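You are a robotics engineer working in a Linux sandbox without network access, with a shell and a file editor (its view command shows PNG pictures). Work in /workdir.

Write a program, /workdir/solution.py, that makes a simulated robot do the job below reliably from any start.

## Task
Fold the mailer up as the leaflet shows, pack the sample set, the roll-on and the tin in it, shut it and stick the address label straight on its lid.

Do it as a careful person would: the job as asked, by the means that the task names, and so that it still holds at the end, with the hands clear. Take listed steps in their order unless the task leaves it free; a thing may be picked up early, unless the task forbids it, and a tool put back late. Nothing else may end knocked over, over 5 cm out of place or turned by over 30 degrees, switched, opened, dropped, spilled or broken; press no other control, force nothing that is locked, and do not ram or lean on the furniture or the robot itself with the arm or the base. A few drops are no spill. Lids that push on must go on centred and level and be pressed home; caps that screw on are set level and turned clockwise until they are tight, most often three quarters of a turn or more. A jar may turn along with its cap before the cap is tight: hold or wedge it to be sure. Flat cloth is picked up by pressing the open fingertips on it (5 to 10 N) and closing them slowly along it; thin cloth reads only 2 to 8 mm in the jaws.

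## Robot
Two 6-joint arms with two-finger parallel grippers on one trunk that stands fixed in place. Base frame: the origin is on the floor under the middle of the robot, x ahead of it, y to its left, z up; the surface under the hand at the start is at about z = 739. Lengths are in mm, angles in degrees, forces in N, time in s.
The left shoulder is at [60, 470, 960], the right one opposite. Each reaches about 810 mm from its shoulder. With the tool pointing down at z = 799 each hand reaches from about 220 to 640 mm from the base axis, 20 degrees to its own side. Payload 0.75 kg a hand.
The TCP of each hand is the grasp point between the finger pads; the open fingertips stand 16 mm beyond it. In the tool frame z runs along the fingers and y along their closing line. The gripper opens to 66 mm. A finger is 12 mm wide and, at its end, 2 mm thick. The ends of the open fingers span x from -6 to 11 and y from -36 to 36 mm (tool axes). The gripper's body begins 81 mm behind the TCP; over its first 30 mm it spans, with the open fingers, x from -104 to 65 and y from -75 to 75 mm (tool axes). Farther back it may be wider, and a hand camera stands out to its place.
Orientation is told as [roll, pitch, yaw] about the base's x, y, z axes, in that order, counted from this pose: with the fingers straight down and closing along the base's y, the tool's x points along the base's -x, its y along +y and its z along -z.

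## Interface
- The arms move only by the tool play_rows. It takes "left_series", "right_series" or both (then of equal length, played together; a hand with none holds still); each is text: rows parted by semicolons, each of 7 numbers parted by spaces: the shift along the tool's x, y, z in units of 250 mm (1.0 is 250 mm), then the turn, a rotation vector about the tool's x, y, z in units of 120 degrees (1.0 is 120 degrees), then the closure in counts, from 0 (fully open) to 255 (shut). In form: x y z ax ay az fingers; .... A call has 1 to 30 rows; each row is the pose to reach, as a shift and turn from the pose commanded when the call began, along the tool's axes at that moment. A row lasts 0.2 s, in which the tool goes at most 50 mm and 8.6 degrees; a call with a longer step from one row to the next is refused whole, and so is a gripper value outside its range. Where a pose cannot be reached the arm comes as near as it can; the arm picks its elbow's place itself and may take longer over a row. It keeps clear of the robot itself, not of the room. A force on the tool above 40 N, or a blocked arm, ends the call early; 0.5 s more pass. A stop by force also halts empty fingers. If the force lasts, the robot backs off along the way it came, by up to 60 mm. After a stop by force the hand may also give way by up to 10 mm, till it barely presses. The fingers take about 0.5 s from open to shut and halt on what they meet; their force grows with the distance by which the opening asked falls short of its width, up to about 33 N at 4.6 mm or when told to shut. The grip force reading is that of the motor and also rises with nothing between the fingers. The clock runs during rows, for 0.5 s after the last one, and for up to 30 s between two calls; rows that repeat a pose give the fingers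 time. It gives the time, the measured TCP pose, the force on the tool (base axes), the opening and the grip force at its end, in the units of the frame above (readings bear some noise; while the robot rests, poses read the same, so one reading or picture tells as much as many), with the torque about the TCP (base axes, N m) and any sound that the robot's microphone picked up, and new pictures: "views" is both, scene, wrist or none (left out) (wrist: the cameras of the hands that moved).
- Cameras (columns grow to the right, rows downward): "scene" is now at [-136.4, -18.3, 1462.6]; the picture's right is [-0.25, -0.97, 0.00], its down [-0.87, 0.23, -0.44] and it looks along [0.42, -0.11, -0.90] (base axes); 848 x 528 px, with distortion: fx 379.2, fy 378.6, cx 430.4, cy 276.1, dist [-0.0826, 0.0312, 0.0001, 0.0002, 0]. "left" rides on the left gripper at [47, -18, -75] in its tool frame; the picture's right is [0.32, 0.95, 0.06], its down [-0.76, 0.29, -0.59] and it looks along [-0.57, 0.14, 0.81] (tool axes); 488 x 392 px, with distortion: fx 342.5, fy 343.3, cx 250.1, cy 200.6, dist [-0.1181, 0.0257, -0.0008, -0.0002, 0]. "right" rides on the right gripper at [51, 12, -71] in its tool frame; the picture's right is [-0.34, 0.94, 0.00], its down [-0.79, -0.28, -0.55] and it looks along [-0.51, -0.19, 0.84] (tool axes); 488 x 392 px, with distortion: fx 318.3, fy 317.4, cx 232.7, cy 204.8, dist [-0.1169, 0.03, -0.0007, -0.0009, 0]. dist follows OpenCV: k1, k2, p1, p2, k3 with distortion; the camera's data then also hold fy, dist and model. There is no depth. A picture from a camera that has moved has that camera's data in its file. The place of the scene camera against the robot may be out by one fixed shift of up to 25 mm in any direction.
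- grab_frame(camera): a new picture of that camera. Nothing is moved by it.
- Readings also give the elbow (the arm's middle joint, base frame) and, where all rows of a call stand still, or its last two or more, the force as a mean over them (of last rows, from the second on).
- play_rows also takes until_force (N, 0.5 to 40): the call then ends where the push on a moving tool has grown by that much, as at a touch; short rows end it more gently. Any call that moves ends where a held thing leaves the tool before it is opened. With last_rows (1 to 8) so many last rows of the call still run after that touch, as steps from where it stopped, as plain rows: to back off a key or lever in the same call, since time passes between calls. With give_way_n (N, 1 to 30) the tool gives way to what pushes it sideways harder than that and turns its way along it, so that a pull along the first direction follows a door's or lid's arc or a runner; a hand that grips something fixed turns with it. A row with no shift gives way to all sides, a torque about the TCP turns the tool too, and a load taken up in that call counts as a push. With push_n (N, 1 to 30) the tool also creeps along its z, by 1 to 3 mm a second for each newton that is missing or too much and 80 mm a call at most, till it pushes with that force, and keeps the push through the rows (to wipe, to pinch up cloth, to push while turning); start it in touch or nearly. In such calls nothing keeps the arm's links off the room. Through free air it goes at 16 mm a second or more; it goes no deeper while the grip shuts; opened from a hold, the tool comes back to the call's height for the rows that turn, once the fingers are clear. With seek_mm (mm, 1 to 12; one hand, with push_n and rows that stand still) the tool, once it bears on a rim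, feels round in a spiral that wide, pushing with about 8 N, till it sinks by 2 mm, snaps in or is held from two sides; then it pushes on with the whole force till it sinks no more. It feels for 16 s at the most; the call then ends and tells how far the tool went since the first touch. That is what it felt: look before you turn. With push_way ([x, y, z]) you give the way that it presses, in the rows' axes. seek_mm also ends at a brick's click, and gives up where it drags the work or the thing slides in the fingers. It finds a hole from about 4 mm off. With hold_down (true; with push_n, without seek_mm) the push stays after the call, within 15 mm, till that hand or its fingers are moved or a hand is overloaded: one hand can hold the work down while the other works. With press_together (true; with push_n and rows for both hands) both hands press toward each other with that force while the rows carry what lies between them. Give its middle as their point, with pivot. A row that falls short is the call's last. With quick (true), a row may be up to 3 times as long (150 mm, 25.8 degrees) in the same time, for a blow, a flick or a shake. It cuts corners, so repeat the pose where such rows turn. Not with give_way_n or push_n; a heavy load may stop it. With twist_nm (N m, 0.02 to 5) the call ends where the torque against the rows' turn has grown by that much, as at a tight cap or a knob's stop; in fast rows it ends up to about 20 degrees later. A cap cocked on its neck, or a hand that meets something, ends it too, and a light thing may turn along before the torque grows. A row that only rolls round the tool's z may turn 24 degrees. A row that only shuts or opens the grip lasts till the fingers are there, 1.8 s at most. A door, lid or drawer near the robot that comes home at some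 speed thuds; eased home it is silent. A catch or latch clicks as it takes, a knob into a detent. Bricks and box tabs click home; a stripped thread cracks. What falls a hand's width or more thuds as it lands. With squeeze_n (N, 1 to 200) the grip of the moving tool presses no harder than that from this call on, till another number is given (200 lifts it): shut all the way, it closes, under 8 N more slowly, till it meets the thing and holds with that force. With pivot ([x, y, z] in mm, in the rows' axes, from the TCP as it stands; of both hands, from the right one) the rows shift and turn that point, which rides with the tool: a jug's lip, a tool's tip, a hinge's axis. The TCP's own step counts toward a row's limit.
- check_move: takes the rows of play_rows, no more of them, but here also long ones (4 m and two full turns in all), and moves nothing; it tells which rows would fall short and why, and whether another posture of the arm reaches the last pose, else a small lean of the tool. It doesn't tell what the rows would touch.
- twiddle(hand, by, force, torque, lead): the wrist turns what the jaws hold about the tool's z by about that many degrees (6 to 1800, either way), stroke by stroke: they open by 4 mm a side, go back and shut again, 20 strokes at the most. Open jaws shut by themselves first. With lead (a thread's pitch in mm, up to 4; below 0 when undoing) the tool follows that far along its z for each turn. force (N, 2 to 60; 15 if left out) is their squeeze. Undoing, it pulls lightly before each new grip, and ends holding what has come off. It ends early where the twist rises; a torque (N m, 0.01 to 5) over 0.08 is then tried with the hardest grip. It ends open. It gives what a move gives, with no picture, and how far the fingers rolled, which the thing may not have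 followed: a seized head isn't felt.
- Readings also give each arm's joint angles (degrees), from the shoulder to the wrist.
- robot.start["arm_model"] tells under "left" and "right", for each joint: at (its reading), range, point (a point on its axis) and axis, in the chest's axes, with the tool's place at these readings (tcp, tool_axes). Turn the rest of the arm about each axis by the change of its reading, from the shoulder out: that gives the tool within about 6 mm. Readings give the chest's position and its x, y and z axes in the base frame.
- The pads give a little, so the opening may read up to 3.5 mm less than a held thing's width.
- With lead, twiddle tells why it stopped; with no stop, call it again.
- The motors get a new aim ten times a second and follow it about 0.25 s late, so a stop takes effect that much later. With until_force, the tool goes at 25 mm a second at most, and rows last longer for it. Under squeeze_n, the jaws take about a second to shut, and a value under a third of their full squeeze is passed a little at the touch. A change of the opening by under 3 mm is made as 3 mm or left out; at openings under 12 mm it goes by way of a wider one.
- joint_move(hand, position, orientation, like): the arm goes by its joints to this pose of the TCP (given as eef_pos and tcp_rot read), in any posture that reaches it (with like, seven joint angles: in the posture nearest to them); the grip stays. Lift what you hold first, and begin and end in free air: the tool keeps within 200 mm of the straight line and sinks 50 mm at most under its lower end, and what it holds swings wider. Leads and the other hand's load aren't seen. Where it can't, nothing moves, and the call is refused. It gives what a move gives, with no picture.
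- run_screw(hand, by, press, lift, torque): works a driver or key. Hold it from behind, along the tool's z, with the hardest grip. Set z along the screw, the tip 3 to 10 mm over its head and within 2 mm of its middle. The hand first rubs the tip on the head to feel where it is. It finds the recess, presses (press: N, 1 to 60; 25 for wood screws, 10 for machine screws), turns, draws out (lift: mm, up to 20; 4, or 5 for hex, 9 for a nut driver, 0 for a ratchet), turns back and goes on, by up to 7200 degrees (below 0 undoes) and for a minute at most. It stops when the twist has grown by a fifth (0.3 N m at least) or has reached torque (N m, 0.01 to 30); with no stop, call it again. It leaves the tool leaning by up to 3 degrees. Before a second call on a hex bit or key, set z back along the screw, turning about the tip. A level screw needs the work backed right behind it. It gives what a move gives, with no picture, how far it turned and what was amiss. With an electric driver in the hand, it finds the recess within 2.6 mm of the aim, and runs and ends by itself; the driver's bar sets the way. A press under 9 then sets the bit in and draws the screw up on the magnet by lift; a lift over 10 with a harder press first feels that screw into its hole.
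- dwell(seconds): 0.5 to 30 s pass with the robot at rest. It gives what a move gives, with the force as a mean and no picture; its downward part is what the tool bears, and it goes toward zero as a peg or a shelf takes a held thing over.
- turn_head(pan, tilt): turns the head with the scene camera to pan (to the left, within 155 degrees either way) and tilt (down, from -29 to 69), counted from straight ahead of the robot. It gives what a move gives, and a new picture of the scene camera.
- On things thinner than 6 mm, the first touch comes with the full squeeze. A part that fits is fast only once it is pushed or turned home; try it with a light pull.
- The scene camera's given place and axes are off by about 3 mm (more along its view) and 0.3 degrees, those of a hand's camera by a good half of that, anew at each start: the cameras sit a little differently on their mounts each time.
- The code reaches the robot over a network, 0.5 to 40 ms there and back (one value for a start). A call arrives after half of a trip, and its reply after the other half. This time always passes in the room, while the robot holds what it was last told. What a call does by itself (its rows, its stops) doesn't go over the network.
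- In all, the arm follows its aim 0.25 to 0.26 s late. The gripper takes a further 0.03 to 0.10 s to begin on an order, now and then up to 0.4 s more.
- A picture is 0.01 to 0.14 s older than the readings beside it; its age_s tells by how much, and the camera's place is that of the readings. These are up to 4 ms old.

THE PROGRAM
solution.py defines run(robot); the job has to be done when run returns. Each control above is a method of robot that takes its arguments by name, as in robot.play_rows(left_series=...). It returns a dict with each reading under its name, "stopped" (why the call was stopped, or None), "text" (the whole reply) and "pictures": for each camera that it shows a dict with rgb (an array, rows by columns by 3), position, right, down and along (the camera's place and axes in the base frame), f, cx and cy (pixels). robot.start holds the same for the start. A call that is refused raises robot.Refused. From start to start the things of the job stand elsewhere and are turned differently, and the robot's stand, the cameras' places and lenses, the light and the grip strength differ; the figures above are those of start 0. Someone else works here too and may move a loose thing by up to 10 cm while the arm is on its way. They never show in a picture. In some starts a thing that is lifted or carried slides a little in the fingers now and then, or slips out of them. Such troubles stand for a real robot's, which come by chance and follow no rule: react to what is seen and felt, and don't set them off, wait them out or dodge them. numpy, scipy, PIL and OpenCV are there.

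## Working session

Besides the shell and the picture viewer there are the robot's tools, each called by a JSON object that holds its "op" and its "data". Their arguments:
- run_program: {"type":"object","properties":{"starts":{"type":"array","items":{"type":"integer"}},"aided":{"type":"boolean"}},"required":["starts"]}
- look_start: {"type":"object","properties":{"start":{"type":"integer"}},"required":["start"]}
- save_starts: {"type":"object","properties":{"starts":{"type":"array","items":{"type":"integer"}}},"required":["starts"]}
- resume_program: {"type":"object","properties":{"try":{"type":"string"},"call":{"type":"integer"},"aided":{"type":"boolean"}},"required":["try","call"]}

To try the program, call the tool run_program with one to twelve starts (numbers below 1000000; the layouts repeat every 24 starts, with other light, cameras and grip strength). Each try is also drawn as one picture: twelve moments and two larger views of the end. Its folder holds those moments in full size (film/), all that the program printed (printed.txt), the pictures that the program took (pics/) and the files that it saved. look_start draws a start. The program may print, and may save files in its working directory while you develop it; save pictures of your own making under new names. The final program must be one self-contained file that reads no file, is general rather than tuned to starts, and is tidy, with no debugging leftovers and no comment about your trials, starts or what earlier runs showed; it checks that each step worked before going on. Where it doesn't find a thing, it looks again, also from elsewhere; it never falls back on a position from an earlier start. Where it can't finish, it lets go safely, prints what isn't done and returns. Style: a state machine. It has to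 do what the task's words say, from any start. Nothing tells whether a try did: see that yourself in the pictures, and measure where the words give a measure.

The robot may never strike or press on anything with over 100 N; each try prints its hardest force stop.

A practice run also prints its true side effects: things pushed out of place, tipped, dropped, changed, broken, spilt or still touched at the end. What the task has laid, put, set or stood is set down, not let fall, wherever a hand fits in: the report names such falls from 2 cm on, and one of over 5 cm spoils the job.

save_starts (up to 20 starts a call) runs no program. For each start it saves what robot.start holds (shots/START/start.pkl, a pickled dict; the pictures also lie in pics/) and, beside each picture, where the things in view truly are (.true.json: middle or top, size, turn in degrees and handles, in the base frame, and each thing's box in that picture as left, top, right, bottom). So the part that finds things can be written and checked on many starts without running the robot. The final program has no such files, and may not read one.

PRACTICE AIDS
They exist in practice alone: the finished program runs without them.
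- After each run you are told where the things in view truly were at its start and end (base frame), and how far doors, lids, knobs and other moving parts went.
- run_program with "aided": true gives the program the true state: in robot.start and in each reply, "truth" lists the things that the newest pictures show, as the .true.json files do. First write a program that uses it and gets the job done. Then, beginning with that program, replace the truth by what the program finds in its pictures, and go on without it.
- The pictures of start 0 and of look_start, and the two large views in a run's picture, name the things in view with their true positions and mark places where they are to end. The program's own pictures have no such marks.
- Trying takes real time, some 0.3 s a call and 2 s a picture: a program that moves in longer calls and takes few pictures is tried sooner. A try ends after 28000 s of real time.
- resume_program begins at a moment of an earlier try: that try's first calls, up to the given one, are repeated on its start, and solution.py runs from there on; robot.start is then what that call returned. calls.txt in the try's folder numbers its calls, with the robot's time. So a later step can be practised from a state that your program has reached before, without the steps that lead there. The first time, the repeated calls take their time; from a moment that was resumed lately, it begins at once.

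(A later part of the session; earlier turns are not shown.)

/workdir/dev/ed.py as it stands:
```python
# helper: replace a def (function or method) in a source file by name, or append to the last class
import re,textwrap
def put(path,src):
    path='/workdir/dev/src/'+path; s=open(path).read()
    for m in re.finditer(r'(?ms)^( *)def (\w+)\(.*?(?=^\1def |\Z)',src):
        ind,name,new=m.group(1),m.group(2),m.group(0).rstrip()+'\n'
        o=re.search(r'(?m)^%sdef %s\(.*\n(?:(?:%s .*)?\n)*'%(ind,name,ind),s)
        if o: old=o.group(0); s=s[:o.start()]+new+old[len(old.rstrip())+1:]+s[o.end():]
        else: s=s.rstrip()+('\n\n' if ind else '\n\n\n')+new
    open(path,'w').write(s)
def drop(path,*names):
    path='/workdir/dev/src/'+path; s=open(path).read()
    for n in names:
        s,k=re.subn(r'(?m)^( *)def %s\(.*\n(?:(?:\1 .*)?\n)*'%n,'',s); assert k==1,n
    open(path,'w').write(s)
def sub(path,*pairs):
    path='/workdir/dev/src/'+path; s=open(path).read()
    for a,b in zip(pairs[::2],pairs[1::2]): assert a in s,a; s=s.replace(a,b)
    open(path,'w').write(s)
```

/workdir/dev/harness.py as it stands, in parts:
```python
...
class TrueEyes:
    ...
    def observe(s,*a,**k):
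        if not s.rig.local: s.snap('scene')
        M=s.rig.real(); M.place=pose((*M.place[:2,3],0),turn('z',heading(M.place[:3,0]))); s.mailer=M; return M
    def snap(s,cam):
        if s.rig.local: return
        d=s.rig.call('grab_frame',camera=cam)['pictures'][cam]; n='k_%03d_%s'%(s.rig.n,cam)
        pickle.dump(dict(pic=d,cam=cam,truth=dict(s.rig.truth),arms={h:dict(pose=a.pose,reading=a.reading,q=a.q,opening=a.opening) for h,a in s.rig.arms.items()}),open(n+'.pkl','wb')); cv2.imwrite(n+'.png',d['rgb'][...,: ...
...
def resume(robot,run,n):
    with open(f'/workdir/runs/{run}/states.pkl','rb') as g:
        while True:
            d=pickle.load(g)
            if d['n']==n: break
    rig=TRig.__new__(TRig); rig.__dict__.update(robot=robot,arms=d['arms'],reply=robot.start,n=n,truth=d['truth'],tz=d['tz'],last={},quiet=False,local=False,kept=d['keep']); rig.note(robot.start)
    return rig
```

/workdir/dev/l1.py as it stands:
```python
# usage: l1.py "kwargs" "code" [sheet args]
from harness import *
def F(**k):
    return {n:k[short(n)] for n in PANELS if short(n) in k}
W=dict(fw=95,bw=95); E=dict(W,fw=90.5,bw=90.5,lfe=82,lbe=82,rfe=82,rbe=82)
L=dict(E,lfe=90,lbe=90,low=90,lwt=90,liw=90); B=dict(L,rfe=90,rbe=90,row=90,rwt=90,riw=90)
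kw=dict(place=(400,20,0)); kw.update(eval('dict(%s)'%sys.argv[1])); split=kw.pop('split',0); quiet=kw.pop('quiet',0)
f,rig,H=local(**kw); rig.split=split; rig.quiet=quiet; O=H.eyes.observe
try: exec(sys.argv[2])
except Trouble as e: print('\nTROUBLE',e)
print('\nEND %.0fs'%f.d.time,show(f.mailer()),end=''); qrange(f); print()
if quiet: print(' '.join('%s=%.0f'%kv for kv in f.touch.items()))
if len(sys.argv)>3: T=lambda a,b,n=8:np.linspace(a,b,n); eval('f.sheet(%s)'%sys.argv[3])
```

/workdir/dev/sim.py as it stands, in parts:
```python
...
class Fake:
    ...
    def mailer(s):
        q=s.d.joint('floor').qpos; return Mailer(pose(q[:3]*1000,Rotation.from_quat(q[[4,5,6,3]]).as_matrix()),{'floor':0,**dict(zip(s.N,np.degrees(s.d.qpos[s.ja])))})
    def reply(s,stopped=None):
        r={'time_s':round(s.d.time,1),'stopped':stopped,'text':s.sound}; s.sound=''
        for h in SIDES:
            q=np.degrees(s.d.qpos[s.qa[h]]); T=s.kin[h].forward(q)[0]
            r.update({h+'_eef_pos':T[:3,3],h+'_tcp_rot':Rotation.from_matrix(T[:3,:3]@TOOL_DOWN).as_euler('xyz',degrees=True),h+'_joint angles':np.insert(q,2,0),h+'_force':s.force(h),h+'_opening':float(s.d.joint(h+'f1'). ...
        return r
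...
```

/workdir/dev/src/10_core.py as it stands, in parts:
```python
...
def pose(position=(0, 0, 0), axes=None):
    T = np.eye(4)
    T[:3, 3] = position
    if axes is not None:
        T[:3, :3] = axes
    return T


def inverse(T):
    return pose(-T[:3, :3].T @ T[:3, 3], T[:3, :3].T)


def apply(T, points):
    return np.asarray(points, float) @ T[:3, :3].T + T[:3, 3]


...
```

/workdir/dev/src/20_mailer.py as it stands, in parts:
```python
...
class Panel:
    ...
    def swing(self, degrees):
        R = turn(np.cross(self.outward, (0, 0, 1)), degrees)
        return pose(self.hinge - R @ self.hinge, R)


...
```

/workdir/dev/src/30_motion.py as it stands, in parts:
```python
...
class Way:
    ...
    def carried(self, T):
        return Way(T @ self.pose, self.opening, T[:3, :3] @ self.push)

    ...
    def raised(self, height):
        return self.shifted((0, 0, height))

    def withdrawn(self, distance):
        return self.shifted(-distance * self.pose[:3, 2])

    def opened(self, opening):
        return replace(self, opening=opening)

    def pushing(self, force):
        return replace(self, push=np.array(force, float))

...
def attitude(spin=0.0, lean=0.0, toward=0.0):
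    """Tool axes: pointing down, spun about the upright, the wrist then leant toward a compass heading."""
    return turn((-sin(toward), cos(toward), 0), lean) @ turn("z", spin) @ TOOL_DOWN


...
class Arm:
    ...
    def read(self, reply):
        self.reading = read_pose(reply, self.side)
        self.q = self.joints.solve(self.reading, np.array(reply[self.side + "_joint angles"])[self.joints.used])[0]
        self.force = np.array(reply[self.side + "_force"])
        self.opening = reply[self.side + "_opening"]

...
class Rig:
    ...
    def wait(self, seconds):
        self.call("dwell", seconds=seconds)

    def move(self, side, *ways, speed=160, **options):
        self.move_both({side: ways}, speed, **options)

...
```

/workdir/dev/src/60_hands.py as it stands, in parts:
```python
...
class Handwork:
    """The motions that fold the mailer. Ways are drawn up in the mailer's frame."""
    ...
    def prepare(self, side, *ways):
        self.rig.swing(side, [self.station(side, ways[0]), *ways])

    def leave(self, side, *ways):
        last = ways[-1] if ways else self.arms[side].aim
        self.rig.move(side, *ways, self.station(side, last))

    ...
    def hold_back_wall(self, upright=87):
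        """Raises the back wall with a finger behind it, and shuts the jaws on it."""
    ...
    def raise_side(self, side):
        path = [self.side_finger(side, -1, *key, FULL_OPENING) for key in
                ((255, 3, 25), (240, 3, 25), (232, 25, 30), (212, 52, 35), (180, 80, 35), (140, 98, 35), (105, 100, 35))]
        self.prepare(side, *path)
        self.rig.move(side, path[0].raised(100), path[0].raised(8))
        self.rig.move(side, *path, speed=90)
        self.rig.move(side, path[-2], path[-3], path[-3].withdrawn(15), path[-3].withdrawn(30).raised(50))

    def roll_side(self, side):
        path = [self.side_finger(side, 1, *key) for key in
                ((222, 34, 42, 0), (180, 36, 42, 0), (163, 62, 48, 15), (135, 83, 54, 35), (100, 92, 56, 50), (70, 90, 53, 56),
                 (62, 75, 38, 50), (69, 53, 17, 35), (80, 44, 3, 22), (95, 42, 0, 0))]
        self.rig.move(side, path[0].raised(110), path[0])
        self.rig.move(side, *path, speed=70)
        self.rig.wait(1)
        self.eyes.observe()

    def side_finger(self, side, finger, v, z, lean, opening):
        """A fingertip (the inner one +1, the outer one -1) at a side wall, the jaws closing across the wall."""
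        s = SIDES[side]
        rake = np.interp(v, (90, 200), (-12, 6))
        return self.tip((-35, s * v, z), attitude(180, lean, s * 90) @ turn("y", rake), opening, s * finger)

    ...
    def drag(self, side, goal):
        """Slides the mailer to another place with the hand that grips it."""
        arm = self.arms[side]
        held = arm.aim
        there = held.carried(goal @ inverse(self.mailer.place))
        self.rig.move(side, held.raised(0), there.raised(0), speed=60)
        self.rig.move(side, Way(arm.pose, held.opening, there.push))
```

```bash
cd /workdir/dev && cat > p2.sh <<'E'
#!/bin/bash
# p2.sh "kwargs" "code" [sheet] : both crease models
python3 l1.py "$1,hard=.1,top=1.3" "$2" ${3:+"$3"} > o1 2>&1 &
python3 l1.py "$1,hard=1,top=3" "$2" > o2 2>&1; wait; cat o1 o2 | cut -c1-170
E
chmod +x p2.sh; cat >> l1.py <<'E'
E
python3 - <<'E'
s=open('l1.py').read()
s=s.replace("try: exec","def setf(**k):\n    for n,a in F(**k).items(): i=f.N.index(n); f.rest[i]=a; f.d.qpos[f.ja[i]]=np.radians(a)\n    O()\ntry: exec")
open('l1.py','w').write(s)
E
./p2.sh "place=(400,40,0),folds=F(fw=83,bw=38,lbe=22,riw=18)" "
rig.quiet=1; H.hold_back_wall(); O(); H.drag('left',pose((400,95,0))); setf(rfe=80,rbe=80)
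rig.quiet=0; rig.split=1; H.raise_side('right'); H.roll_side('right')"
```

```text
11 24s prepare:52 (398 96 0 y0.3 t0) fw:83 bw:85 low:1 row:-1 riw:18 rfe:80 rbe:80 | leaflet:tf=0 R.f+:floor=21 R.f-:floor=19 L.f+:llw=28 L.f+:lbe=24 L.f+:bw=27 L.f-:lbe=
12 26s raise_side:242 (398 97 0 y0.3 t0) | L.f+:lbe=11 L.f-:lbe=15  [R lag -1,0,-1 F 0,0,0 o66]
13 27s raise_side:243  |   [R lag -1,0,-1 F 0,0,0 o66]
14 28s raise_side:243  | R.f+:table=42  [R lag -1,0,-1 F 0,0,0 o66]
15 28s raise_side:243 row:1 rwt:3 riw:21 | R.f+:riw=1  [R lag 0,-1,0 F 0,0,0 o66]
16 29s raise_side:243 (397 97 0 y0.2 t0) row:10 rwt:8 riw:28 | L.f+:lbe=22 L.f-:lbe=23 R.f+:riw=1  [R lag 0,0,0 F 0,-1,0 o66]
17 30s raise_side:243 (397 97 0 y0.1 t0) row:22 rwt:14 riw:40 |   [R lag 1,-1,-1 F 0,-1,0 o66]
18 32s raise_side:243 row:39 rwt:15 riw:56 rbe:81 |   [R lag 1,-1,0 F 0,-1,1 o66]
19 32s raise_side:243 fw:82 row:53 rwt:17 riw:69 rfe:82 rbe:84 |   [R lag 1,0,0 F 1,-1,1 o66]
20 33s raise_side:244 (397 97 0 y0.2 t0) fw:83 row:37 rwt:15 riw:58 rfe:80 rbe:80 |   [R lag 3,-2,1 F -1,-1,0 o66]
21 34s raise_side:244 row:28 rwt:4 riw:39 | L.f+:lbe=14 L.f-:lbe=17  [R lag 1,-1,0 F 0,0,0 o66]
22 35s raise_side:244 (397 97 0 y0.3 t0) row:27 rwt:3 riw:38 | R.f+:riw=0  [R lag 0,-1,0 F 0,0,0 o66]
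23 36s raise_side:244 row:23 rwt:1 riw:36 | L.f+:lbe=11 R.f+:riw=0  [R lag 0,0,1 F 0,0,0 o66]
24 38s roll_side:250 (398 97 0 y0.3 t0) |   [R lag -1,-1,-1 F 0,0,0 o-0]
25 38s roll_side:251  |   [R lag 0,0,-1 F 0,0,0 o-0]
26 39s roll_side:251 row:24 rwt:2 | R.f-:riw=0  [R lag 0,0,-1 F 0,0,0 o-0]
27 40s roll_side:251 (398 97 0 y0.4 t0) row:36 rwt:6 riw:40 | R.f-:riw=2  [R lag 1,-2,-2 F 0,-1,1 o15]
28 41s roll_side:251 fw:82 row:56 rwt:8 riw:43 rfe:83 rbe:85 |   [R lag 3,-2,0 F 1,-1,1 o35]
29 42s roll_side:251 (397 97 0 y0.1 t0) fw:81 row:78 rwt:11 riw:46 rfe:87 rbe:88 | L.f+:lbe=21  [R lag 2,0,1 F 1,-1,2 o50]
30 43s roll_side:251 fw:82 row:90 rwt:17 riw:53 rfe:90 rbe:90 |   [R lag 3,0,1 F 2,-1,2 o56]
31 44s roll_side:251 (396 97 0 y0.0 t0) fw:83 row:89 rwt:22 riw:76 |   [R lag 3,0,2 F 1,0,1 o50]
32 46s roll_side:251 (396 96 0 y0.1 t0) row:88 rwt:20 riw:113 rfe:89 rbe:89 | R.f+:row=6  [R lag 2,1,2 F 1,-1,3 o35]
33 47s roll_side:251 (396 96 -0 y0.1 t0) low:0 row:90 rwt:29 riw:126 rfe:90 rbe:90 |   [R lag 1,2,3 F 1,1,2 o22]
34 47s roll_side:251 (396 96 -0 y0.0 t0) rwt:51 riw:129 | L.f+:lbe=11 R.f+:row=45 R.f-:riw=42  [R lag 1,0,4 F -2,-8,10 o8]
35 48s roll_side:252 (396 97 -0 y-0.2 t0) fw:84 rwt:52 riw:128 | L.f+:lbe=20 
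END 48s (396 97 -0 y-0.2 t0) fw:84 bw:85 row:90 rwt:52 riw:128 rfe:90 rbe:90
 left [  -2.    3.   88.    0.   57. -141.] [ 40.  51. 129.  92.  80.  40.] min|j5| 57.0
 right [  35.    2.   40. -171.  -85.  -50.] [ 55.  60. 122.   0.  80. 145.] min|j5| 20.0

11 24s prepare:52 (399 96 0 y0.4 t0) fw:83 bw:83 low:1 row:-1 riw:18 rfe:80 rbe:80 | leaflet:tf=0 R.f+:floor=21 R.f-:floor=20 L.f+:llw=21 L.f+:lbe=29 L.f+:bw=30 L.f-:lbe=
12 26s raise_side:242  | L.f+:lbe=15  [R lag -1,0,-1 F 0,0,0 o66]
13 27s raise_side:243  |   [R lag -1,0,-1 F 0,0,0 o66]
14 28s raise_side:243  | R.f+:table=8  [R lag -1,0,-1 F 0,0,0 o66]
15 28s raise_side:243 row:2 rwt:1 riw:23 | R.f+:riw=1  [R lag 1,-2,0 F 0,0,0 o66]
16 29s raise_side:243 (399 96 0 y0.3 t0) row:12 rwt:4 riw:29 | L.f-:lbe=13 R.f+:riw=2  [R lag 0,0,0 F 0,0,0 o66]
17 30s raise_side:243 row:30 rwt:5 riw:33 |   [R lag 0,-1,-1 F -1,-1,0 o66]
18 32s raise_side:243 (399 96 0 y0.2 t0) fw:82 row:48 rwt:9 riw:47 rfe:81 rbe:82 |   [R lag 2,-1,1 F 0,-2,2 o66]
19 32s raise_side:243 (398 95 0 y0.1 t0) fw:81 row:65 rwt:11 riw:58 rfe:84 rbe:85 |   [R lag 2,-1,2 F -1,-1,1 o66]
20 33s raise_side:244 (398 95 0 y0.2 t0) fw:82 row:49 rwt:6 riw:46 rfe:81 rbe:82 |   [R lag 4,-3,1 F 1,-1,1 o66]
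21 34s raise_side:244 (398 95 0 y0.3 t0) fw:83 row:34 rwt:1 riw:31 rfe:80 rbe:80 | L.f-:lbe=13 R.f+:riw=2  [R lag 1,-1,0 F 0,0,0 o66]
22 35s raise_side:244 row:32 rwt:0 | R.f+:riw=0  [R lag 0,-1,0 F 0,0,0 o66]
23 36s raise_side:244 row:30 riw:29 |   [R lag 0,0,1 F 0,0,0 o66]
24 38s roll_side:250 (399 95 0 y0.3 t0) |   [R lag -1,-1,-1 F 0,0,0 o-0]
25 38s roll_side:251 (399 95 0 y0.4 t0) |   [R lag 0,0,-1 F 0,0,0 o-0]
26 39s roll_side:251  |   [R lag 0,0,-1 F 0,0,0 o-0]
27 40s roll_side:251 (399 96 0 y0.4 t0) row:39 rwt:1 riw:32 | R.f-:riw=1  [R lag 1,-2,-1 F 0,0,0 o15]
28 41s roll_side:251 fw:82 row:58 rwt:4 riw:40 rfe:83 rbe:84 | L.f-:lbe=14 R.f-:riw=3  [R lag 4,-3,0 F 1,-2,2 o35]
29 42s roll_side:251 (397 96 0 y-0.1 t0) row:80 rwt:6 riw:44 rfe:88 rbe:88 | L.f+:lbe=20 L.f-:lbe=24  [R lag 4,-1,1 F 0,-1,1 o50]
30 43s roll_side:251 (397 96 0 y-0.0 t0) fw:83 row:90 rwt:11 riw:58 rfe:90 rbe:90 |   [R lag 7,-2,2 F 2,-1,3 o56]
31 44s roll_side:251 (396 94 -0 y-0.1 t0) rwt:13 riw:79 | R.f+:row=2  [R lag 7,0,5 F 3,-1,3 o50]
32 46s roll_side:251 (396 94 -0 y-0.2 t0) low:0 rwt:21 riw:105 | R.f+:row=11  [R lag 6,1,7 F 3,0,3 o35]
33 47s roll_side:251 (395 95 -0 y-0.2 t0) low:1 rwt:25 riw:125 |   [R lag 6,1,7 F 1,0,6 o22]
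34 47s roll_side:251 (396 94 -0 y-0.3 t0) low:0 row:91 rwt:47 riw:132 | R.f+:row=42 R.f-:riw=48  [R lag 6,-1,6 F 3,0,4 o8]
35 48s roll_side:252 (396 95 -0 y-0.4 t0) bw:84 rwt:49 riw:130 |  
END 48s (396 95 -0 y-0.4 t0) fw:83 bw:84 row:91 rwt:49 riw:130 rfe:90 rbe:90
 left [  -2.    2.   88.    0.   57. -139.] [ 40.  51. 129.  92.  80.  40.] min|j5| 57.0
 right [  35.    2.   39. -171.  -85.  -50.] [ 55.  61. 121.   0.  80. 145.] min|j5| 20.0
```

```bash
cd /workdir/dev && cat > exp.py <<'E'
rig=resume(robot,'028_start0',134); H=Handwork(rig,TrueEyes(rig)); O=H.eyes.observe
def S(h=0):
    seen=set()
    for c in ('scene','right'): H.eyes.snap(c); seen|={t['name'] for t in rig.reply['truth']}
    print(' ->',' '.join('%s%.0f'%('' if 'mailer right '+n in seen else '?',rig.truth['mailer right '+n]['now']) for n in ('outer wall','wall top','inner wall')),end='')
rig.split=2; rig.after=S
H.raise_side('right'); O()
rig.split=1
H.roll_side('right'); S()
a=rig.arms['right']; P=a.pose
for F in (10,20,30): rig.move('right',Way(P).pushing((0,0,-F))); S()
E
```

```text
(no output)
```

{"op": "resume_program", "data": {"try": "028_start0", "call": 134, "aided": true}}

```text
start 0: the program ran to its end; ended at 285 s after 67 calls; force stops 0; side effects: wj mailer back is still touched; wj mailer left back ear is still touched; wj mailer right side is still touched; wj mailer right inner is still touched; picture: runs/029_start0/film.png
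truly, at the start (base frame, mm): mailer middle [309.0, -64.0, 741.0], turned -104.0 degrees; sample set middle [464.0, 198.0, 747.0], turned 57.0 degrees; mailer inside top [313.0, -65.0, 742.0], turned -104.0 degrees; roll-on middle [317.0, 266.0, 748.0], turned -45.0 degrees; tin middle [563.0, 298.0, 747.0], turned 45.0 degrees; address label middle [395.0, -345.0, 815.0], turned -109.0 degrees; mailer left inner wall middle [359.0, 141.0, 741.0], turned to 0.0 degrees (shut 90.0, open 0.0); mailer left wall top middle [350.0, 104.0, 741.0], turned to 0.0 degrees (shut 90.0, open 0.0); mailer back wall middle [401.0, -86.0, 741.0], turned to -0.0 degrees (shut 90.0, open 0.0); mailer right back ear middle [370.0, -204.0, 741.0], turned to 0.0 degrees (shut 90.0, open 0.0); mailer right outer wall middle [277.0, -194.0, 741.0], turned to -0.0 degrees (shut 90.0, open 0.0); mailer left outer wall middle [341.0, 66.0, 741.0], turned to -0.0 degrees (shut 90.0, open 0.0); mailer right wall top middle [268.0, -232.0, 741.0], turned to 0.0 degrees (shut 90.0, open 0.0); mailer front wall middle [217.0, -41.0, 741.0], turned to 0.0 degrees (shut 90.0, open 0.0); mailer lid middle [491.0, -108.0, 741.0], turned to -0.0 degrees (shut 90.0, open 0.0); mailer left back ear middle [428.0, 32.0, 741.0], turned to 0.0 degrees (shut 90.0, open 0.0)
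truly, at the end (base frame, mm): mailer middle [398.0, 99.0, 741.0], turned -91.0 degrees; mailer inside top [402.0, 99.0, 742.0], turned -91.0 degrees; roll-on middle [328.0, 322.0, 748.0], turned 6.0 degrees; tin middle [563.0, 298.0, 747.0], turned 45.0 degrees; address label middle [395.0, -345.0, 815.0], turned -109.0 degrees; mailer right front ear middle [359.0, 5.0, 778.0], turned to 90.0 degrees (shut 90.0, open 0.0); mailer right wall top middle [397.0, 4.0, 814.0], turned to 59.4 degrees (shut 90.0, open 0.0); mailer right inner wall middle [397.0, 7.0, 780.0], turned to 120.2 degrees (shut 90.0, open 0.0); mailer right outer wall middle [397.0, 1.0, 777.0], turned to 90.3 degrees (shut 90.0, open 0.0); mailer left back ear middle [459.0, 220.0, 775.0], turned to 7.3 degrees (shut 90.0, open 0.0); mailer left lid wing middle [472.0, 212.0, 869.0], turned to 0.0 degrees (shut 90.0, open 0.0); mailer right back ear middle [433.0, 4.0, 778.0], turned to 89.9 degrees (shut 90.0, open 0.0); mailer left outer wall middle [400.0, 233.0, 742.0], turned to 1.3 degrees (shut 90.0, open 0.0); mailer back wall middle [461.0, 98.0, 776.0], turned to 84.0 degrees (shut 90.0, open 0.0); mailer front wall middle [334.0, 100.0, 776.0], turned to 81.5 degrees (shut 90.0, open 0.0); mailer lid middle [470.0, 98.0, 869.0], turned to 0.3 degrees (shut 90.0, open 0.0)
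truly, parts that move: mailer left inner wall turns from 90 (shut) to 0 (open) degrees: 0 at the start, 0 to 14 on the way, 14 at the end; mailer left wall top turns from 90 (shut) to 0 (open) degrees: 0 at the start, 0 to 7.4 on the way, 7.4 at the end; mailer back wall turns from 90 (shut) to 0 (open) degrees: -0 at the start, -0 to 84.8 on the way, 84 at the end; mailer right back ear turns from 90 (shut) to 0 (open) degrees: 0 at the start, 0 to 90.2 on the way, 89.9 at the end; mailer right outer wall turns from 90 (shut) to 0 (open) degrees: -0 at the start, -0 to 90.4 on the way, 90.3 at the end; mailer left outer wall turns from 90 (shut) to 0 (open) degrees: -0 at the start, -0 to 1.5 on the way, 1.3 at the end; mailer right wall top turns from 90 (shut) to 0 (open) degrees: 0 at the start, 0 to 59.4 on the way, 59.4 at the end; mailer front wall turns from 90 (shut) to 0 (open) degrees: 0 at the start, 0 to 81.5 on the way, 81.5 at the end
```

```bash
cd /workdir && cat $(dev/last)/out.txt | grep -v '^  ' | cut -c1-250
```

```text
136 257s prepare:52 (398 98 0 y0.0 t0) fw:81 bw:84 low:1 lwt:7 liw:14 lfe:-10 lbe:7 rwt:2 riw:18 rfe:142 rbe:80 rlw:1 q 39,2,109,-158,-51,31
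137 259s raise_side:242 (399 98 0 y0.0 t0) rfe:83 [R lag 0,-1,-1 F 1,0,2 o66]
138 260s raise_side:243  [R lag 0,1,0 F -4,-4,2 o66] -> -0 2 18
141 262s raise_side:243 row:10 rwt:9 riw:30 [R lag 0,0,3 F 0,1,-4 o66] -> 10 9 30
144 263s raise_side:243 row:36 rwt:17 riw:57 [R lag 2,-2,1 F -4,-6,0 o66] -> 36 17 57
147 264s raise_side:243 row:53 riw:66 rbe:82 [R lag 4,-3,0 F -4,-6,2 o66] -> 53 17 66
150 266s raise_side:244 row:30 rwt:6 riw:36 [R lag 1,0,1 F 4,5,-2 o66] -> 30 6 36
153 267s raise_side:244 riw:32 [R lag 1,2,2 F 0,0,-3 o66] -> ?30 ?6 32
157 269s roll_side:250 row:21 rwt:5 [R lag 1,-1,0 F -2,-2,4 o0]
158 270s roll_side:251  [R lag 2,0,-1 F -4,-2,3 o0] -> 21 5 32
161 271s roll_side:251 row:25 rbe:80 [R lag 0,0,-1 F -4,-4,1 o0] -> 25 5 32
164 272s roll_side:251 row:39 rwt:6 riw:33 [R lag 3,0,-1 F -2,-2,-1 o15] -> 39 6 33
167 273s roll_side:251 row:58 rwt:7 riw:36 rbe:84 [R lag 4,-2,-1 F -3,-4,3 o35] -> 59 7 36
170 275s roll_side:251 (399 99 0 y0.0 t0) row:80 rwt:8 riw:38 rfe:87 rbe:88 [R lag 4,-3,0 F -3,-4,3 o50] -> 80 8 38
173 276s roll_side:251 (398 99 0 y0.0 t0) row:90 rwt:14 riw:57 rfe:90 rbe:90 [R lag 5,-1,0 F -4,-6,4 o56] -> 90 14 57
176 277s roll_side:251 rwt:18 riw:76 [R lag 5,-1,3 F -5,-6,4 o50] -> 90 18 76
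179 279s roll_side:251 (398 99 0 y-1.0 t0) row:87 rwt:16 riw:116 rfe:89 rbe:89 [R lag 2,2,3 F -6,-7,3 o35] -> 87 16 116
182 280s roll_side:251 row:90 rwt:26 riw:128 rfe:90 rbe:90 [R lag 2,3,4 F -5,-7,3 o22] -> 90 26 128
185 281s roll_side:251 rwt:43 riw:127 [R lag 2,4,5 F -6,-8,4 o12] -> 90 44 127
188 283s roll_side:252 rwt:57 riw:122 -> 90 57 122
192 284s <module>:12 rwt:58 riw:121 [R lag 0,0,0 F -2,-2,12 o8] -> 90 58 121
195 284s <module>:12 fw:82 rwt:59 [R lag 0,0,0 F 0,-1,23 o8] -> 90 59 121
198 285s <module>:12 riw:120 [R lag 0,0,-1 F 7,8,34 o8] -> 90 59 120
```

```bash
cd /workdir/dev && python3 - <<'E'
from ed import *
put('60_hands.py','''
    def roll_side(self, side):
        over = [self.side_finger(side, 1, *key) for key in
                ((222, 34, 42, 0), (178, 34, 42, 0), (160, 58, 45, 15), (133, 78, 45, 30), (100, 85, 45, 36), (86, 82, 42, 36),
                 (82, 73, 35, 34))]
        crease = self.side_finger(side, 1, 83, 68, 28, 32).pushing((0, 0, -9))
        home = [self.side_finger(side, 1, *key) for key in ((76, 56, 15, 29), (80, 35, 0, 22), (87, 18, -3, 14), (90, 15, -3, 9))]
        self.rig.move(side, over[0].raised(110), over[0])
        self.rig.move(side, *over, crease, speed=70)
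        self.rig.wait(6)
        self.rig.move(side, *home, speed=70)
        self.rig.wait(1)
        self.eyes.observe()
''')
E
cat > pre1.py <<'E'
rig.quiet=1; H.hold_back_wall(); O(); H.drag('left',pose((400,95,0))); setf(rfe=80,rbe=80); H.raise_side('right'); f.touch={}
E
time python3 l1.py "place=(400,40,0),folds=F(fw=83,bw=38,lbe=22,riw=18)" "exec(open('pre1.py').read())
rig.quiet=0; rig.split=1; H.roll_side('right')" | cut -c1-170
```

```text
15 33s roll_side:252 (398 97 0 y0.3 t0) fw:83 bw:85 low:1 row:23 rwt:1 riw:36 rfe:80 rbe:80 | L.f+:bw=26 L.f+:lbe=11 L.f-:bw=28 L.f-:lbe=15  [R lag -1,-1,-1 F 0,0,0 o-0]
16 34s roll_side:253  |   [R lag 0,0,-1 F 0,0,0 o-0]
17 35s roll_side:253 (398 97 0 y0.4 t0) row:24 rwt:2 | R.f-:riw=0  [R lag 0,0,-1 F 0,0,0 o-0]
18 36s roll_side:253 (398 97 0 y0.5 t0) row:38 rwt:5 riw:39 | R.f-:riw=3  [R lag 1,-2,0 F 0,-1,0 o15]
19 37s roll_side:253 (398 97 0 y0.2 t0) fw:82 row:60 rwt:10 riw:44 rfe:84 rbe:85 |   [R lag 2,0,0 F 1,-2,3 o30]
20 38s roll_side:253 (397 97 0 y0.1 t0) row:84 rwt:9 riw:43 rfe:89 rbe:89 |   [R lag 3,0,2 F 2,-1,4 o36]
21 39s roll_side:253 (397 96 0 y0.1 t0) row:90 rwt:19 riw:50 rfe:90 rbe:90 | L.f+:lbe=16  [R lag 4,-1,3 F 1,-1,4 o36]
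22 40s roll_side:253 (397 96 -0 y-0.0 t0) rwt:31 riw:67 |   [R lag 5,0,5 F 3,0,4 o34]
23 40s roll_side:253 (396 95 -0 y-0.0 t0) rwt:32 riw:120 |   [R lag 1,-2,-6 F 3,2,3 o32]
24 46s roll_side:254 (394 95 -0 y-0.1 t0) bw:84 rwt:29 riw:121 | R.f-:riw=4 
25 47s roll_side:255 low:0 row:89 riw:108 rfe:89 rbe:89 | L.f+:lbe=11 L.f-:lbe=15 R.f+:row=2  [R lag -3,2,1 F -1,-1,0 o29]
26 48s roll_side:255 fw:83 row:90 rwt:36 riw:123 rfe:90 rbe:90 | R.f+:row=7 R.f-:riw=3  [R lag -1,2,4 F 0,0,3 o22]
27 49s roll_side:255 (394 96 -0 y-0.1 t0) rwt:48 riw:125 | R.f+:row=16 R.f-:riw=6  [R lag 0,1,13 F -2,-3,10 o15]
28 50s roll_side:255 (394 98 -0 y-0.3 t0) rwt:53 riw:126 |   [R lag 0,1,13 F -1,0,10 o10]
29 51s roll_side:256 (394 99 -0 y-0.4 t0) rwt:55 riw:125 |  
END 51s (394 99 -0 y-0.4 t0) fw:83 bw:84 row:90 rwt:55 riw:125 rfe:90 rbe:90
 left [  -2.    3.   88.    0.   57. -141.] [ 40.  51. 129.  92.  80.  40.] min|j5| 57.0
 right [  35.    2.   31. -172.  -90.  -50.] [ 55.  67. 122.   0.  80. 145.] min|j5| 20.0
real	0m24.414s
user	0m20.818s
sys	0m0.258s
```

```bash
cd /workdir/dev && cat > exp.py <<'E'
rig=resume(robot,'029_start0',188); H=Handwork(rig,TrueEyes(rig)); O=H.eyes.observe
def S(h=0):
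    seen=set()
    for c in ('right',): H.eyes.snap(c); seen|={t['name'] for t in rig.reply['truth']}
    print(' ->',' '.join('%s%.0f'%('' if 'mailer right '+n in seen else '?',rig.truth['mailer right '+n]['now']) for n in ('outer wall','wall top','inner wall')),end='')
a=rig.arms['right']
for sq,F in ((15,32),(8,25)):
    P=a.pose; rig.move('right',Way(P),Way(P),Way(P),squeeze_n=sq); S()
    rig.move('right',Way(P).pushing((0,0,-F)),speed=40); S()
rig.move('right',Way(a.pose),squeeze_n=200)
print(apply(inverse(H.mailer.place)@a.pose,(0,0,16)))
rig.move('right',H.side_finger('right',1,82,35,-4,30),H.side_finger('right',1,84,18,-6,30),H.side_finger('right',1,90,18,-6,25),speed=50); S()
for F in ((0,-5,-5),(0,-8,-10)):
    rig.move('right',H.side_finger('right',1,90,18,-6,25).pushing(F),speed=50); S()
rig.move('right',H.side_finger('right',1,95,16,0,0),speed=50); rig.wait(.6); S()
for l in (-8,-15):
    rig.move('right',H.side_finger('right',1,95-l*.5,14,l,0).pushing((0,0,-15)),speed=50); S()
E
```

```text
(no output)
```

{"op": "resume_program", "data": {"try": "029_start0", "call": 188, "aided": true}}

```text
start 0: the program ran to its end; ended at 295 s after 20 calls; force stops 0; side effects: wj mailer back is still touched; wj mailer left back ear is still touched; wj mailer right side is still touched; wj mailer right inner is still touched; picture: runs/030_start0/film.png
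truly, at the start (base frame, mm): mailer middle [309.0, -64.0, 741.0], turned -104.0 degrees; sample set middle [464.0, 198.0, 747.0], turned 57.0 degrees; mailer inside top [313.0, -65.0, 742.0], turned -104.0 degrees; roll-on middle [317.0, 266.0, 748.0], turned -45.0 degrees; tin middle [563.0, 298.0, 747.0], turned 45.0 degrees; address label middle [395.0, -345.0, 815.0], turned -109.0 degrees; mailer left inner wall middle [359.0, 141.0, 741.0], turned to 0.0 degrees (shut 90.0, open 0.0); mailer left wall top middle [350.0, 104.0, 741.0], turned to 0.0 degrees (shut 90.0, open 0.0); mailer back wall middle [401.0, -86.0, 741.0], turned to -0.0 degrees (shut 90.0, open 0.0); mailer right back ear middle [370.0, -204.0, 741.0], turned to 0.0 degrees (shut 90.0, open 0.0); mailer right outer wall middle [277.0, -194.0, 741.0], turned to -0.0 degrees (shut 90.0, open 0.0); mailer left outer wall middle [341.0, 66.0, 741.0], turned to -0.0 degrees (shut 90.0, open 0.0); mailer right wall top middle [268.0, -232.0, 741.0], turned to 0.0 degrees (shut 90.0, open 0.0); mailer front wall middle [217.0, -41.0, 741.0], turned to 0.0 degrees (shut 90.0, open 0.0); mailer lid middle [491.0, -108.0, 741.0], turned to -0.0 degrees (shut 90.0, open 0.0); mailer left back ear middle [428.0, 32.0, 741.0], turned to 0.0 degrees (shut 90.0, open 0.0)
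truly, at the end (base frame, mm): mailer middle [397.0, 95.0, 742.0], turned -90.0 degrees; mailer inside top [401.0, 95.0, 744.0], turned -90.0 degrees; roll-on middle [329.0, 323.0, 748.0], turned 7.0 degrees; tin middle [563.0, 298.0, 747.0], turned 45.0 degrees; address label middle [395.0, -345.0, 815.0], turned -109.0 degrees; mailer right front ear middle [359.0, 1.0, 782.0], turned to 90.0 degrees (shut 90.0, open 0.0); mailer left back ear middle [458.0, 217.0, 775.0], turned to 7.1 degrees (shut 90.0, open 0.0); mailer right outer wall middle [397.0, -2.0, 780.0], turned to 90.3 degrees (shut 90.0, open 0.0); mailer right inner wall middle [397.0, 4.0, 783.0], turned to 120.2 degrees (shut 90.0, open 0.0); mailer right wall top middle [397.0, 2.0, 817.0], turned to 59.4 degrees (shut 90.0, open 0.0); mailer left lid wing middle [471.0, 210.0, 868.0], turned to 0.0 degrees (shut 90.0, open 0.0); mailer right back ear middle [433.0, 1.0, 781.0], turned to 89.9 degrees (shut 90.0, open 0.0); mailer left outer wall middle [398.0, 229.0, 741.0], turned to 1.1 degrees (shut 90.0, open 0.0); mailer front wall middle [333.0, 96.0, 778.0], turned to 81.8 degrees (shut 90.0, open 0.0); mailer back wall middle [460.0, 96.0, 778.0], turned to 83.9 degrees (shut 90.0, open 0.0); mailer lid middle [470.0, 97.0, 870.0], turned to 0.2 degrees (shut 90.0, open 0.0)
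truly, parts that move: mailer left inner wall turns from 90 (shut) to 0 (open) degrees: 0 at the start, 0 to 14 on the way, 14 at the end; mailer left wall top turns from 90 (shut) to 0 (open) degrees: 0 at the start, 0 to 7.4 on the way, 7.4 at the end; mailer back wall turns from 90 (shut) to 0 (open) degrees: -0 at the start, -0 to 84.8 on the way, 83.9 at the end; mailer right back ear turns from 90 (shut) to 0 (open) degrees: 0 at the start, 0 to 90.2 on the way, 89.9 at the end; mailer right outer wall turns from 90 (shut) to 0 (open) degrees: -0 at the start, -0 to 90.4 on the way, 90.3 at the end; mailer left outer wall turns from 90 (shut) to 0 (open) degrees: -0 at the start, -0 to 1.5 on the way, 1.1 at the end; mailer right wall top turns from 90 (shut) to 0 (open) degrees: 0 at the start, 0 to 60.6 on the way, 59.4 at the end; mailer front wall turns from 90 (shut) to 0 (open) degrees: 0 at the start, 0 to 81.8 on the way, 81.8 at the end
```

```bash
cd /workdir && cat $(dev/last)/out.txt | grep -v '^  ' | cut -c1-250
```

```text
190 284s <module>:9 (398 99 0 y-1.0 t0) fw:82 bw:84 low:1 lwt:7 liw:14 lfe:-10 lbe:7 row:90 rwt:59 riw:121 rfe:90 rbe:90 rlw:1 [R lag 0,0,0 F -6,-10,1 o8] -> 90 59 121
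192 286s <module>:10 (398 99 0 y0.0 t0) rwt:60 riw:120 [R lag -2,0,-14 F 6,10,20 o9] -> 90 60 120
194 287s <module>:9 (398 97 2 y0.0 t1) rwt:61 riw:119 [R lag -4,-2,-6 F 1,2,-7 o9] -> 90 61 119
196 288s <module>:10 (398 96 0 y0.0 t0) lbe:6 rwt:60 [R lag -5,-3,-20 F 5,7,11 o9] -> 90 60 119
198 289s <module>:11 (397 96 0 y0.0 t0) [R lag -1,0,-1 F 4,5,-3 o8][-38.4 -97.5  11. ]

199 291s <module>:13 (398 96 0 y0.0 t0) rwt:52 riw:121 [R lag -1,4,0 F 5,10,-4 o25] -> 90 52 121
201 292s <module>:15 rwt:58 [R lag -1,-3,-6 F 3,10,6 o26] -> 90 58 121
203 293s <module>:15 (398 92 0 y1.0 t0) low:0 lbe:4 rwt:60 riw:120 [R lag 0,-8,-13 F 1,8,4 o26] -> 90 60 120
205 294s <module>:16 (397 95 1 y0.0 t1) low:1 lbe:7 [R lag -4,-3,-7 F 8,10,-6 o8]
206 295s <module>:16 rwt:59 -> 90 59 120 [R lag -4,-3,-7 F 8,10,-6 o8]Traceback (most recent call last):
S.Trouble: the right arm does not reach [364.   3.  30.]
```

```bash
cd /workdir/dev && cat > exp.py <<'E'
rig=resume(robot,'029_start0',188); H=Handwork(rig,TrueEyes(rig)); O=H.eyes.observe
def S(h=0):
    seen=set()
    for c in ('right',): H.eyes.snap(c); seen|={t['name'] for t in rig.reply['truth']}
    print(' ->',' '.join('%s%.0f'%('' if 'mailer right '+n in seen else '?',rig.truth['mailer right '+n]['now']) for n in ('outer wall','wall top','inner wall')),end='')
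a=rig.arms['right']; l=rig.arms['left']; B=H.mailer.place
rig.move('right',H.side_finger('right',1,86,44,0,15),speed=50); S()
rig.move('left',l.aim.carried(B@PANELS['back wall'].swing(8)@inverse(B))); S()
rig.move('right',H.side_finger('right',1,95,52,0,15),speed=50); S()
for sq,F in ((20,32),):
    P=a.pose; rig.move('right',Way(P),Way(P),Way(P),squeeze_n=sq); S()
    rig.move('right',Way(P).pushing((0,0,-F)),speed=40); S()
rig.move('right',Way(a.pose).pushing((0,0,-8)),squeeze_n=10); S()
w=l.aim.raised(0); H.leave('left',w.opened(30),w.opened(40).withdrawn(90)); O(); S()
w=H.tip((25,-92,76),attitude(0,48,105))
H.prepare('left',w)
rig.move('left',w.raised(60),w.raised(8),w.raised(1)); S()
for F in (4,8,12,18,26): rig.move('left',w.pushing((0,0,-F))); S()
O()
E
```

```text
(no output)
```

{"op": "resume_program", "data": {"try": "029_start0", "call": 188, "aided": true}}

```text
start 0: the program ran to its end; ended at 298 s after 19 calls; force stops 0; side effects: wj mailer right side is still touched; wj mailer right inner is still touched; wj mailer flap is still touched; picture: runs/031_start0/film.png
truly, at the start (base frame, mm): mailer middle [309.0, -64.0, 741.0], turned -104.0 degrees; sample set middle [464.0, 198.0, 747.0], turned 57.0 degrees; mailer inside top [313.0, -65.0, 742.0], turned -104.0 degrees; roll-on middle [317.0, 266.0, 748.0], turned -45.0 degrees; tin middle [563.0, 298.0, 747.0], turned 45.0 degrees; address label middle [395.0, -345.0, 815.0], turned -109.0 degrees; mailer left inner wall middle [359.0, 141.0, 741.0], turned to 0.0 degrees (shut 90.0, open 0.0); mailer left wall top middle [350.0, 104.0, 741.0], turned to 0.0 degrees (shut 90.0, open 0.0); mailer back wall middle [401.0, -86.0, 741.0], turned to -0.0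 degrees (shut 90.0, open 0.0); mailer right back ear middle [370.0, -204.0, 741.0], turned to 0.0 degrees (shut 90.0, open 0.0); mailer right outer wall middle [277.0, -194.0, 741.0], turned to -0.0 degrees (shut 90.0, open 0.0); mailer left outer wall middle [341.0, 66.0, 741.0], turned to -0.0 degrees (shut 90.0, open 0.0); mailer right wall top middle [268.0, -232.0, 741.0], turned to 0.0 degrees (shut 90.0, open 0.0); mailer front wall middle [217.0, -41.0, 741.0], turned to 0.0 degrees (shut 90.0, open 0.0); mailer lid middle [491.0, -108.0, 741.0], turned to -0.0 degrees (shut 90.0, open 0.0); mailer left back ear middle [428.0, 32.0, 741.0], turned to 0.0 degrees (shut 90.0, open 0.0)
truly, at the end (base frame, mm): mailer middle [425.0, 81.0, 743.0], turned -104.0 degrees; sample set middle [558.0, 222.0, 747.0], turned 64.0 degrees; mailer inside top [428.0, 80.0, 744.0], turned -104.0 degrees; roll-on middle [328.0, 322.0, 748.0], turned 6.0 degrees; tin middle [563.0, 298.0, 747.0], turned 45.0 degrees; address label middle [395.0, -345.0, 815.0], turned -109.0 degrees; mailer right front ear middle [364.0, -2.0, 779.0], turned to 90.0 degrees (shut 90.0, open 0.0); mailer right wall top middle [401.0, -12.0, 814.0], turned to 59.7 degrees (shut 90.0, open 0.0); mailer right inner wall middle [401.0, -9.0, 780.0], turned to 119.9 degrees (shut 90.0, open 0.0); mailer right outer wall middle [400.0, -15.0, 777.0], turned to 90.4 degrees (shut 90.0, open 0.0); mailer lid middle [474.0, 66.0, 871.0], turned to 5.4 degrees (shut 90.0, open 0.0); mailer tuck flap middle [465.0, 67.0, 959.0], turned to -1.9 degrees (shut 90.0, open 0.0); mailer right back ear middle [432.0, -20.0, 775.0], turned to 90.0 degrees (shut 90.0, open 0.0); mailer right lid wing middle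 [447.0, -44.0, 869.0], turned to -3.3 degrees (shut 90.0, open 0.0); mailer front wall middle [362.0, 96.0, 777.0], turned to 81.7 degrees (shut 90.0, open 0.0); mailer back wall middle [481.0, 66.0, 778.0], turned to 91.0 degrees (shut 90.0, open 0.0)
truly, parts that move: mailer left inner wall turns from 90 (shut) to 0 (open) degrees: 0 at the start, 0 to 0 on the way, 0 at the end; mailer left wall top turns from 90 (shut) to 0 (open) degrees: 0 at the start, 0 to 0 on the way, 0 at the end; mailer back wall turns from 90 (shut) to 0 (open) degrees: -0 at the start, -0 to 91.2 on the way, 91 at the end; mailer right back ear turns from 90 (shut) to 0 (open) degrees: 0 at the start, 0 to 90.1 on the way, 90 at the end; mailer right outer wall turns from 90 (shut) to 0 (open) degrees: -0 at the start, -0 to 90.4 on the way, 90.4 at the end; mailer left outer wall turns from 90 (shut) to 0 (open) degrees: -0 at the start, -0 to 1.3 on the way, 0.6 at the end; mailer right wall top turns from 90 (shut) to 0 (open) degrees: 0 at the start, 0 to 59.7 on the way, 59.7 at the end; mailer front wall turns from 90 (shut) to 0 (open) degrees: 0 at the start, 0 to 81.7 on the way, 81.7 at the end
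```

```bash
cd /workdir && cat $(dev/last)/out.txt | grep -v '^  ' | cut -c1-250
```

```text
190 285s <module>:8 (398 99 0 y-1.0 t0) fw:81 bw:84 low:1 lwt:7 liw:14 lfe:-10 lbe:7 row:90 rwt:49 riw:119 rfe:90 rbe:90 rlw:1 [R lag 1,2,1 F -5,-9,1 o15] -> 90 49 119
192 286s <module>:9 bw:91 lbe:8 [L lag 2,0,0 F 4,-1,2 o2] -> 90 49 119
194 286s <module>:10 (398 94 0 y0.0 t0) fw:82 lbe:6 rwt:47 riw:122 [R lag -1,4,1 F 8,14,-4 o15] -> 90 47 122
196 288s <module>:12 rwt:52 riw:124 [R lag 0,0,0 F -6,-9,0 o9] -> 90 52 124
198 288s <module>:13 (398 95 0 y0.0 t0) rwt:57 riw:122 [R lag 0,0,-7 F 4,5,27 o9] -> 90 57 122
200 290s <module>:14 rwt:59 riw:120 [R lag 0,0,-1 F 0,0,2 o8] -> 90 59 120
202 292s leave:56 rlw:-2 [L lag -1,-1,-3 F 4,0,-1 o40] -> 90 59 120
205 294s prepare:52  q -6,-10,132,-125,-63,143
206 298s <module>:18 (425 81 2 y-14.0 t1) lid:5 tf:-2 rwt:60 rlw:-3 {'left hand out of reach, approached as far as the arm can': 'row 12 (row 12: the arm would meet the other arm; short by 18.0 mm and 0.0 degrees)'} [L lag 0,0,0 F -1,11,11 o0]Traceba
S.Trouble: the move was stopped: left hand out of reach, approached as far as the arm can
```

```bash
cd /workdir/dev && cat des.py d1.py
```

```text
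# search attitudes for clearance and joint room (development only)
from clr import *
from scipy.optimize import minimize
_,RIG,H0=local(); ARM=RIG.arms
def F(**k): return {n:k[short(n)] for n in PANELS if short(n) in k}
def MM(place=(400,20,0),**k): return Mailer(pose((*place[:2],0),turn('z',place[2]))).folded(F(**k))
WALLS=dict(fw=92,bw=92); EARS=dict(fw=90,bw=90,lfe=85,lbe=85,rfe=85,rbe=85); LEFT=dict(EARS,low=90,lwt=90,liw=90); BOX=dict(LEFT,row=90,rwt=90,riw=90)
def clear(h,w,M,other=None,floor=17):
    P=cloud(M); Q=np.vstack([DECK]+([other] if other is not None else [])); p=apply(inverse(w.pose),P); q=apply(inverse(w.pose),Q); o={}
    p=p[(abs(p[:,1])<110)&(p[:,2]<20)]; q=q[(abs(q[:,1])<120)]
    d=lambda x,e:(x@e[:,:3].T+e[:,3]).max(1).min(initial=99)
    for n,(v,e) in PARTS[h].items(): o[n+'/card']=d(p,e); o[n+'/hard']=d(q,e)-8; o[n+'/table']=apply(w.pose,v)[:,2].min()-floor
    for f in (1,-1):
        e=FI[f][1]; s=(0,f*w.opening/2,0); x=p[p[:,2]<0]-s; o['f%d/card'%f]=d(x[x[:,1]*f>2],e)*2+10; o['f%d/hard'%f]=d(q-s,e)-8
    n=min(o,key=o.get); return o[n],n
def room(h,ways,seeds=((0,50,0),(0,50,120),(0,50,-120),(0,-40,0),(0,-40,120),(0,-40,-120))):
    a=ARM[h]; best=(-999,None,None)
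    for s in seeds:
        q=vec(45,35,85,*s); r=30; Q=[]
        for i,w in enumerate(ways):
            q0=q; q,m=a.angles_for(w.pose,q); lo,hi=a.joints.range.T; Q.append(q); r=min(r,(q-lo).min()-m/3,(hi-q).min()-m/3,abs(q[4])-5,(100-abs(q-q0).max()) if i else 99)
            if r<best[0]: break
        if r>best[0]: best=(r,np.array(Q),s)
    return best
def judge(fn,x,places,seeds=None):
    worst=(99,''); tot=0
    for k,pl in enumerate(places):
        for h,seq,other in fn(pl,*x):
            r=room(h,[w for w,_ in seq],*([[seeds[h]]] if seeds else [])); c=[(r[0],h+' joints '+str(pl))]
            if k==0:
                for i,(w,M) in enumerate(seq): v,n=clear(h,w,M,other); c.append((v,f'{h} {n} @{i}'))
            worst=min(worst,*c); tot+=sum(np.exp(-max(v,-200)/5) for v,_ in c)
    return -5*np.log(tot),worst
def search(fn,lo,hi,places,n=120,it=250,seed=0,top=2):
    rng=np.random.default_rng(seed); lo,hi=vec(*lo),vec(*hi); C=sorted(((judge(fn,x,places[:1])[0],tuple(x)) for x in rng.uniform(lo,hi,(n,len(lo)))),reverse=True)
    for _,x in C[:top]:
        x=np.array(x); seeds={h:tuple(room(h,[w for w,_ in seq])[1][0][3:]) for h,seq,_ in fn(places[0],*x)}; s=judge(fn,x,places,seeds)[0]; sg=.12
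        for i in range(it):
            y=np.clip(x+rng.normal(0,sg,len(x))*np.minimum(hi-lo,120)*(rng.random(len(x))<.6),lo,hi); t=judge(fn,y,places,seeds)[0]
            if t>s: x,s=y,t; sg=min(sg*1.4,.25)
            else: sg=max(sg*.95,.02)
        report(fn,x.round(),places)
def report(fn,x,places):
    s,w=judge(fn,x,places); print(iv(x),'soft %.0f worst %.0f %s'%(s,*w))
    for h,seq,o in fn(places[0],*x): r=room(h,[w for w,_ in seq]); print('   ',h,iv(r[1][0]),'>',iv(r[1][-1]),' '.join('%.0f:%s'%clear(h,w,M,o) for w,M in seq))
from des import *
PL=[(400,20,0),(400,-20,-5),(400,65,5)]
def mk(end):
  e={'front':-1,'back':1}[end]
  def fn(pl,s0,s1,l0,l1,t0,t1):
    out=[]
    for side,s in SIDES.items():
      seq=[]; name=f'{side} {end} ear'
      for a in (8*(e>0),45,90,115,142):
        M=MM(pl,fw=85,bw=88,liw=10,riw=10).folded({name:a}); sp,l,t=(np.interp(a,(0,142),v) for v in ((s0,s0+s1),(l0,l1),(t0,t1)))
        w=on_face(M,name,(e*(58.8+np.interp(a,(0,142),(18,30))),s*(95+43)),attitude(s*sp,l,s*t))
        if w.pose[:3,2]@M.frame(name)[:3,2]<sin(24): w=w.shifted((0,0,-200*(sin(24)-w.pose[:3,2]@M.frame(name)[:3,2])-30))
        seq.append((w,M))
      out.append((side,seq,None))
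    return out
  return fn
if sys.argv[1]=='a': search(mk('front'),(-180,-60,25,25,110,40),(180,60,50,55,180,110),PL,n=50,it=90,top=1)
else: search(mk('back'),(-180,-60,25,25,20,80),(180,60,55,60,75,170),PL,n=60,it=90,top=1)
```

```bash
cd /workdir/dev && cat clr.py | head -24; cat t1.py
```

```text
from harness import *
import sim, itertools
from scipy.spatial import ConvexHull
def eq(v): return np.unique(ConvexHull(np.array(v,float)).equations.round(4),axis=0)
PARTS={h:{n:(np.array(v,float),eq(v)) for n,v in sim.hand(s).items()} for h,s in SIDES.items()}
FI={f:(np.array(sim.FING,float)*(1,f,1),eq(np.array(sim.FING)*(1,f,1))) for f in (1,-1)}
def psamp(o,st=6):
    g=np.mgrid[o[:,0].min():o[:,0].max():st*2,o[:,1].min():o[:,1].max():st*2].reshape(2,-1).T
    p=[q for q in g if cv2.pointPolygonTest(o.astype(np.float32),tuple(q),False)>0]
    for a,b in zip(o,np.roll(o,-1,0)): p+=list(np.linspace(a,b,int(np.linalg.norm(b-a)/st)+2))
    return np.column_stack([p,np.full(len(p),1.5)])
PS={n:psamp(p.outline) for n,p in PANELS.items()}
DECK=np.array([(x,y,z) for x,z in ((183,20),(183,45),(183,70),(183,94),(160,94),(130,94),(100,94)) for y in range(-400,400,8)],float)
def cloud(M,names=None,skip=()): return np.vstack([apply(M.frame(n),PS[n]) for n in (names or PANELS) if n not in skip])
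def hcloud(h,w):
    P=[]
    for v,_ in list(PARTS[h].values())+[(FI[f][0]+(0,f*w.opening/2,0),0) for f in (1,-1)]:
        for a,b in itertools.combinations(v,2): P+=list(np.linspace(a,b,5))
    return apply(w.pose,np.unique(np.round(P),axis=0))
def dist(h,w,P,fingers=True,tipfree=0):
    p=apply(inverse(w.pose),P); o={}
    for n,(v,e) in PARTS[h].items(): o[n]=min((p@e[:,:3].T+e[:,3]).max(1).min(),apply(w.pose,v)[:,2].min())
    if fingers:
        for f in (1,-1):
from harness import *
d=pickle.load(open('../runs/021_start0/k_053_scene.pkl','rb')); P=Picture(d['pic']); P.T[:3,3]+=(7,-8,-14)
T=pose((394,43,742),turn('z',2)); xs=np.arange(70,-150,-.4); ys=np.arange(270,-270,-.4)
im,_=P.flatten(T,xs,ys); im=im[...,::-1].copy()
for n,p in PANELS.items():
    for q in p.outline: cv2.circle(im,(int((270-q[1])/.4),int((70-q[0])/.4)),2,(0,255,0),-1)
cv2.imwrite('../pics/m.png',im)
```

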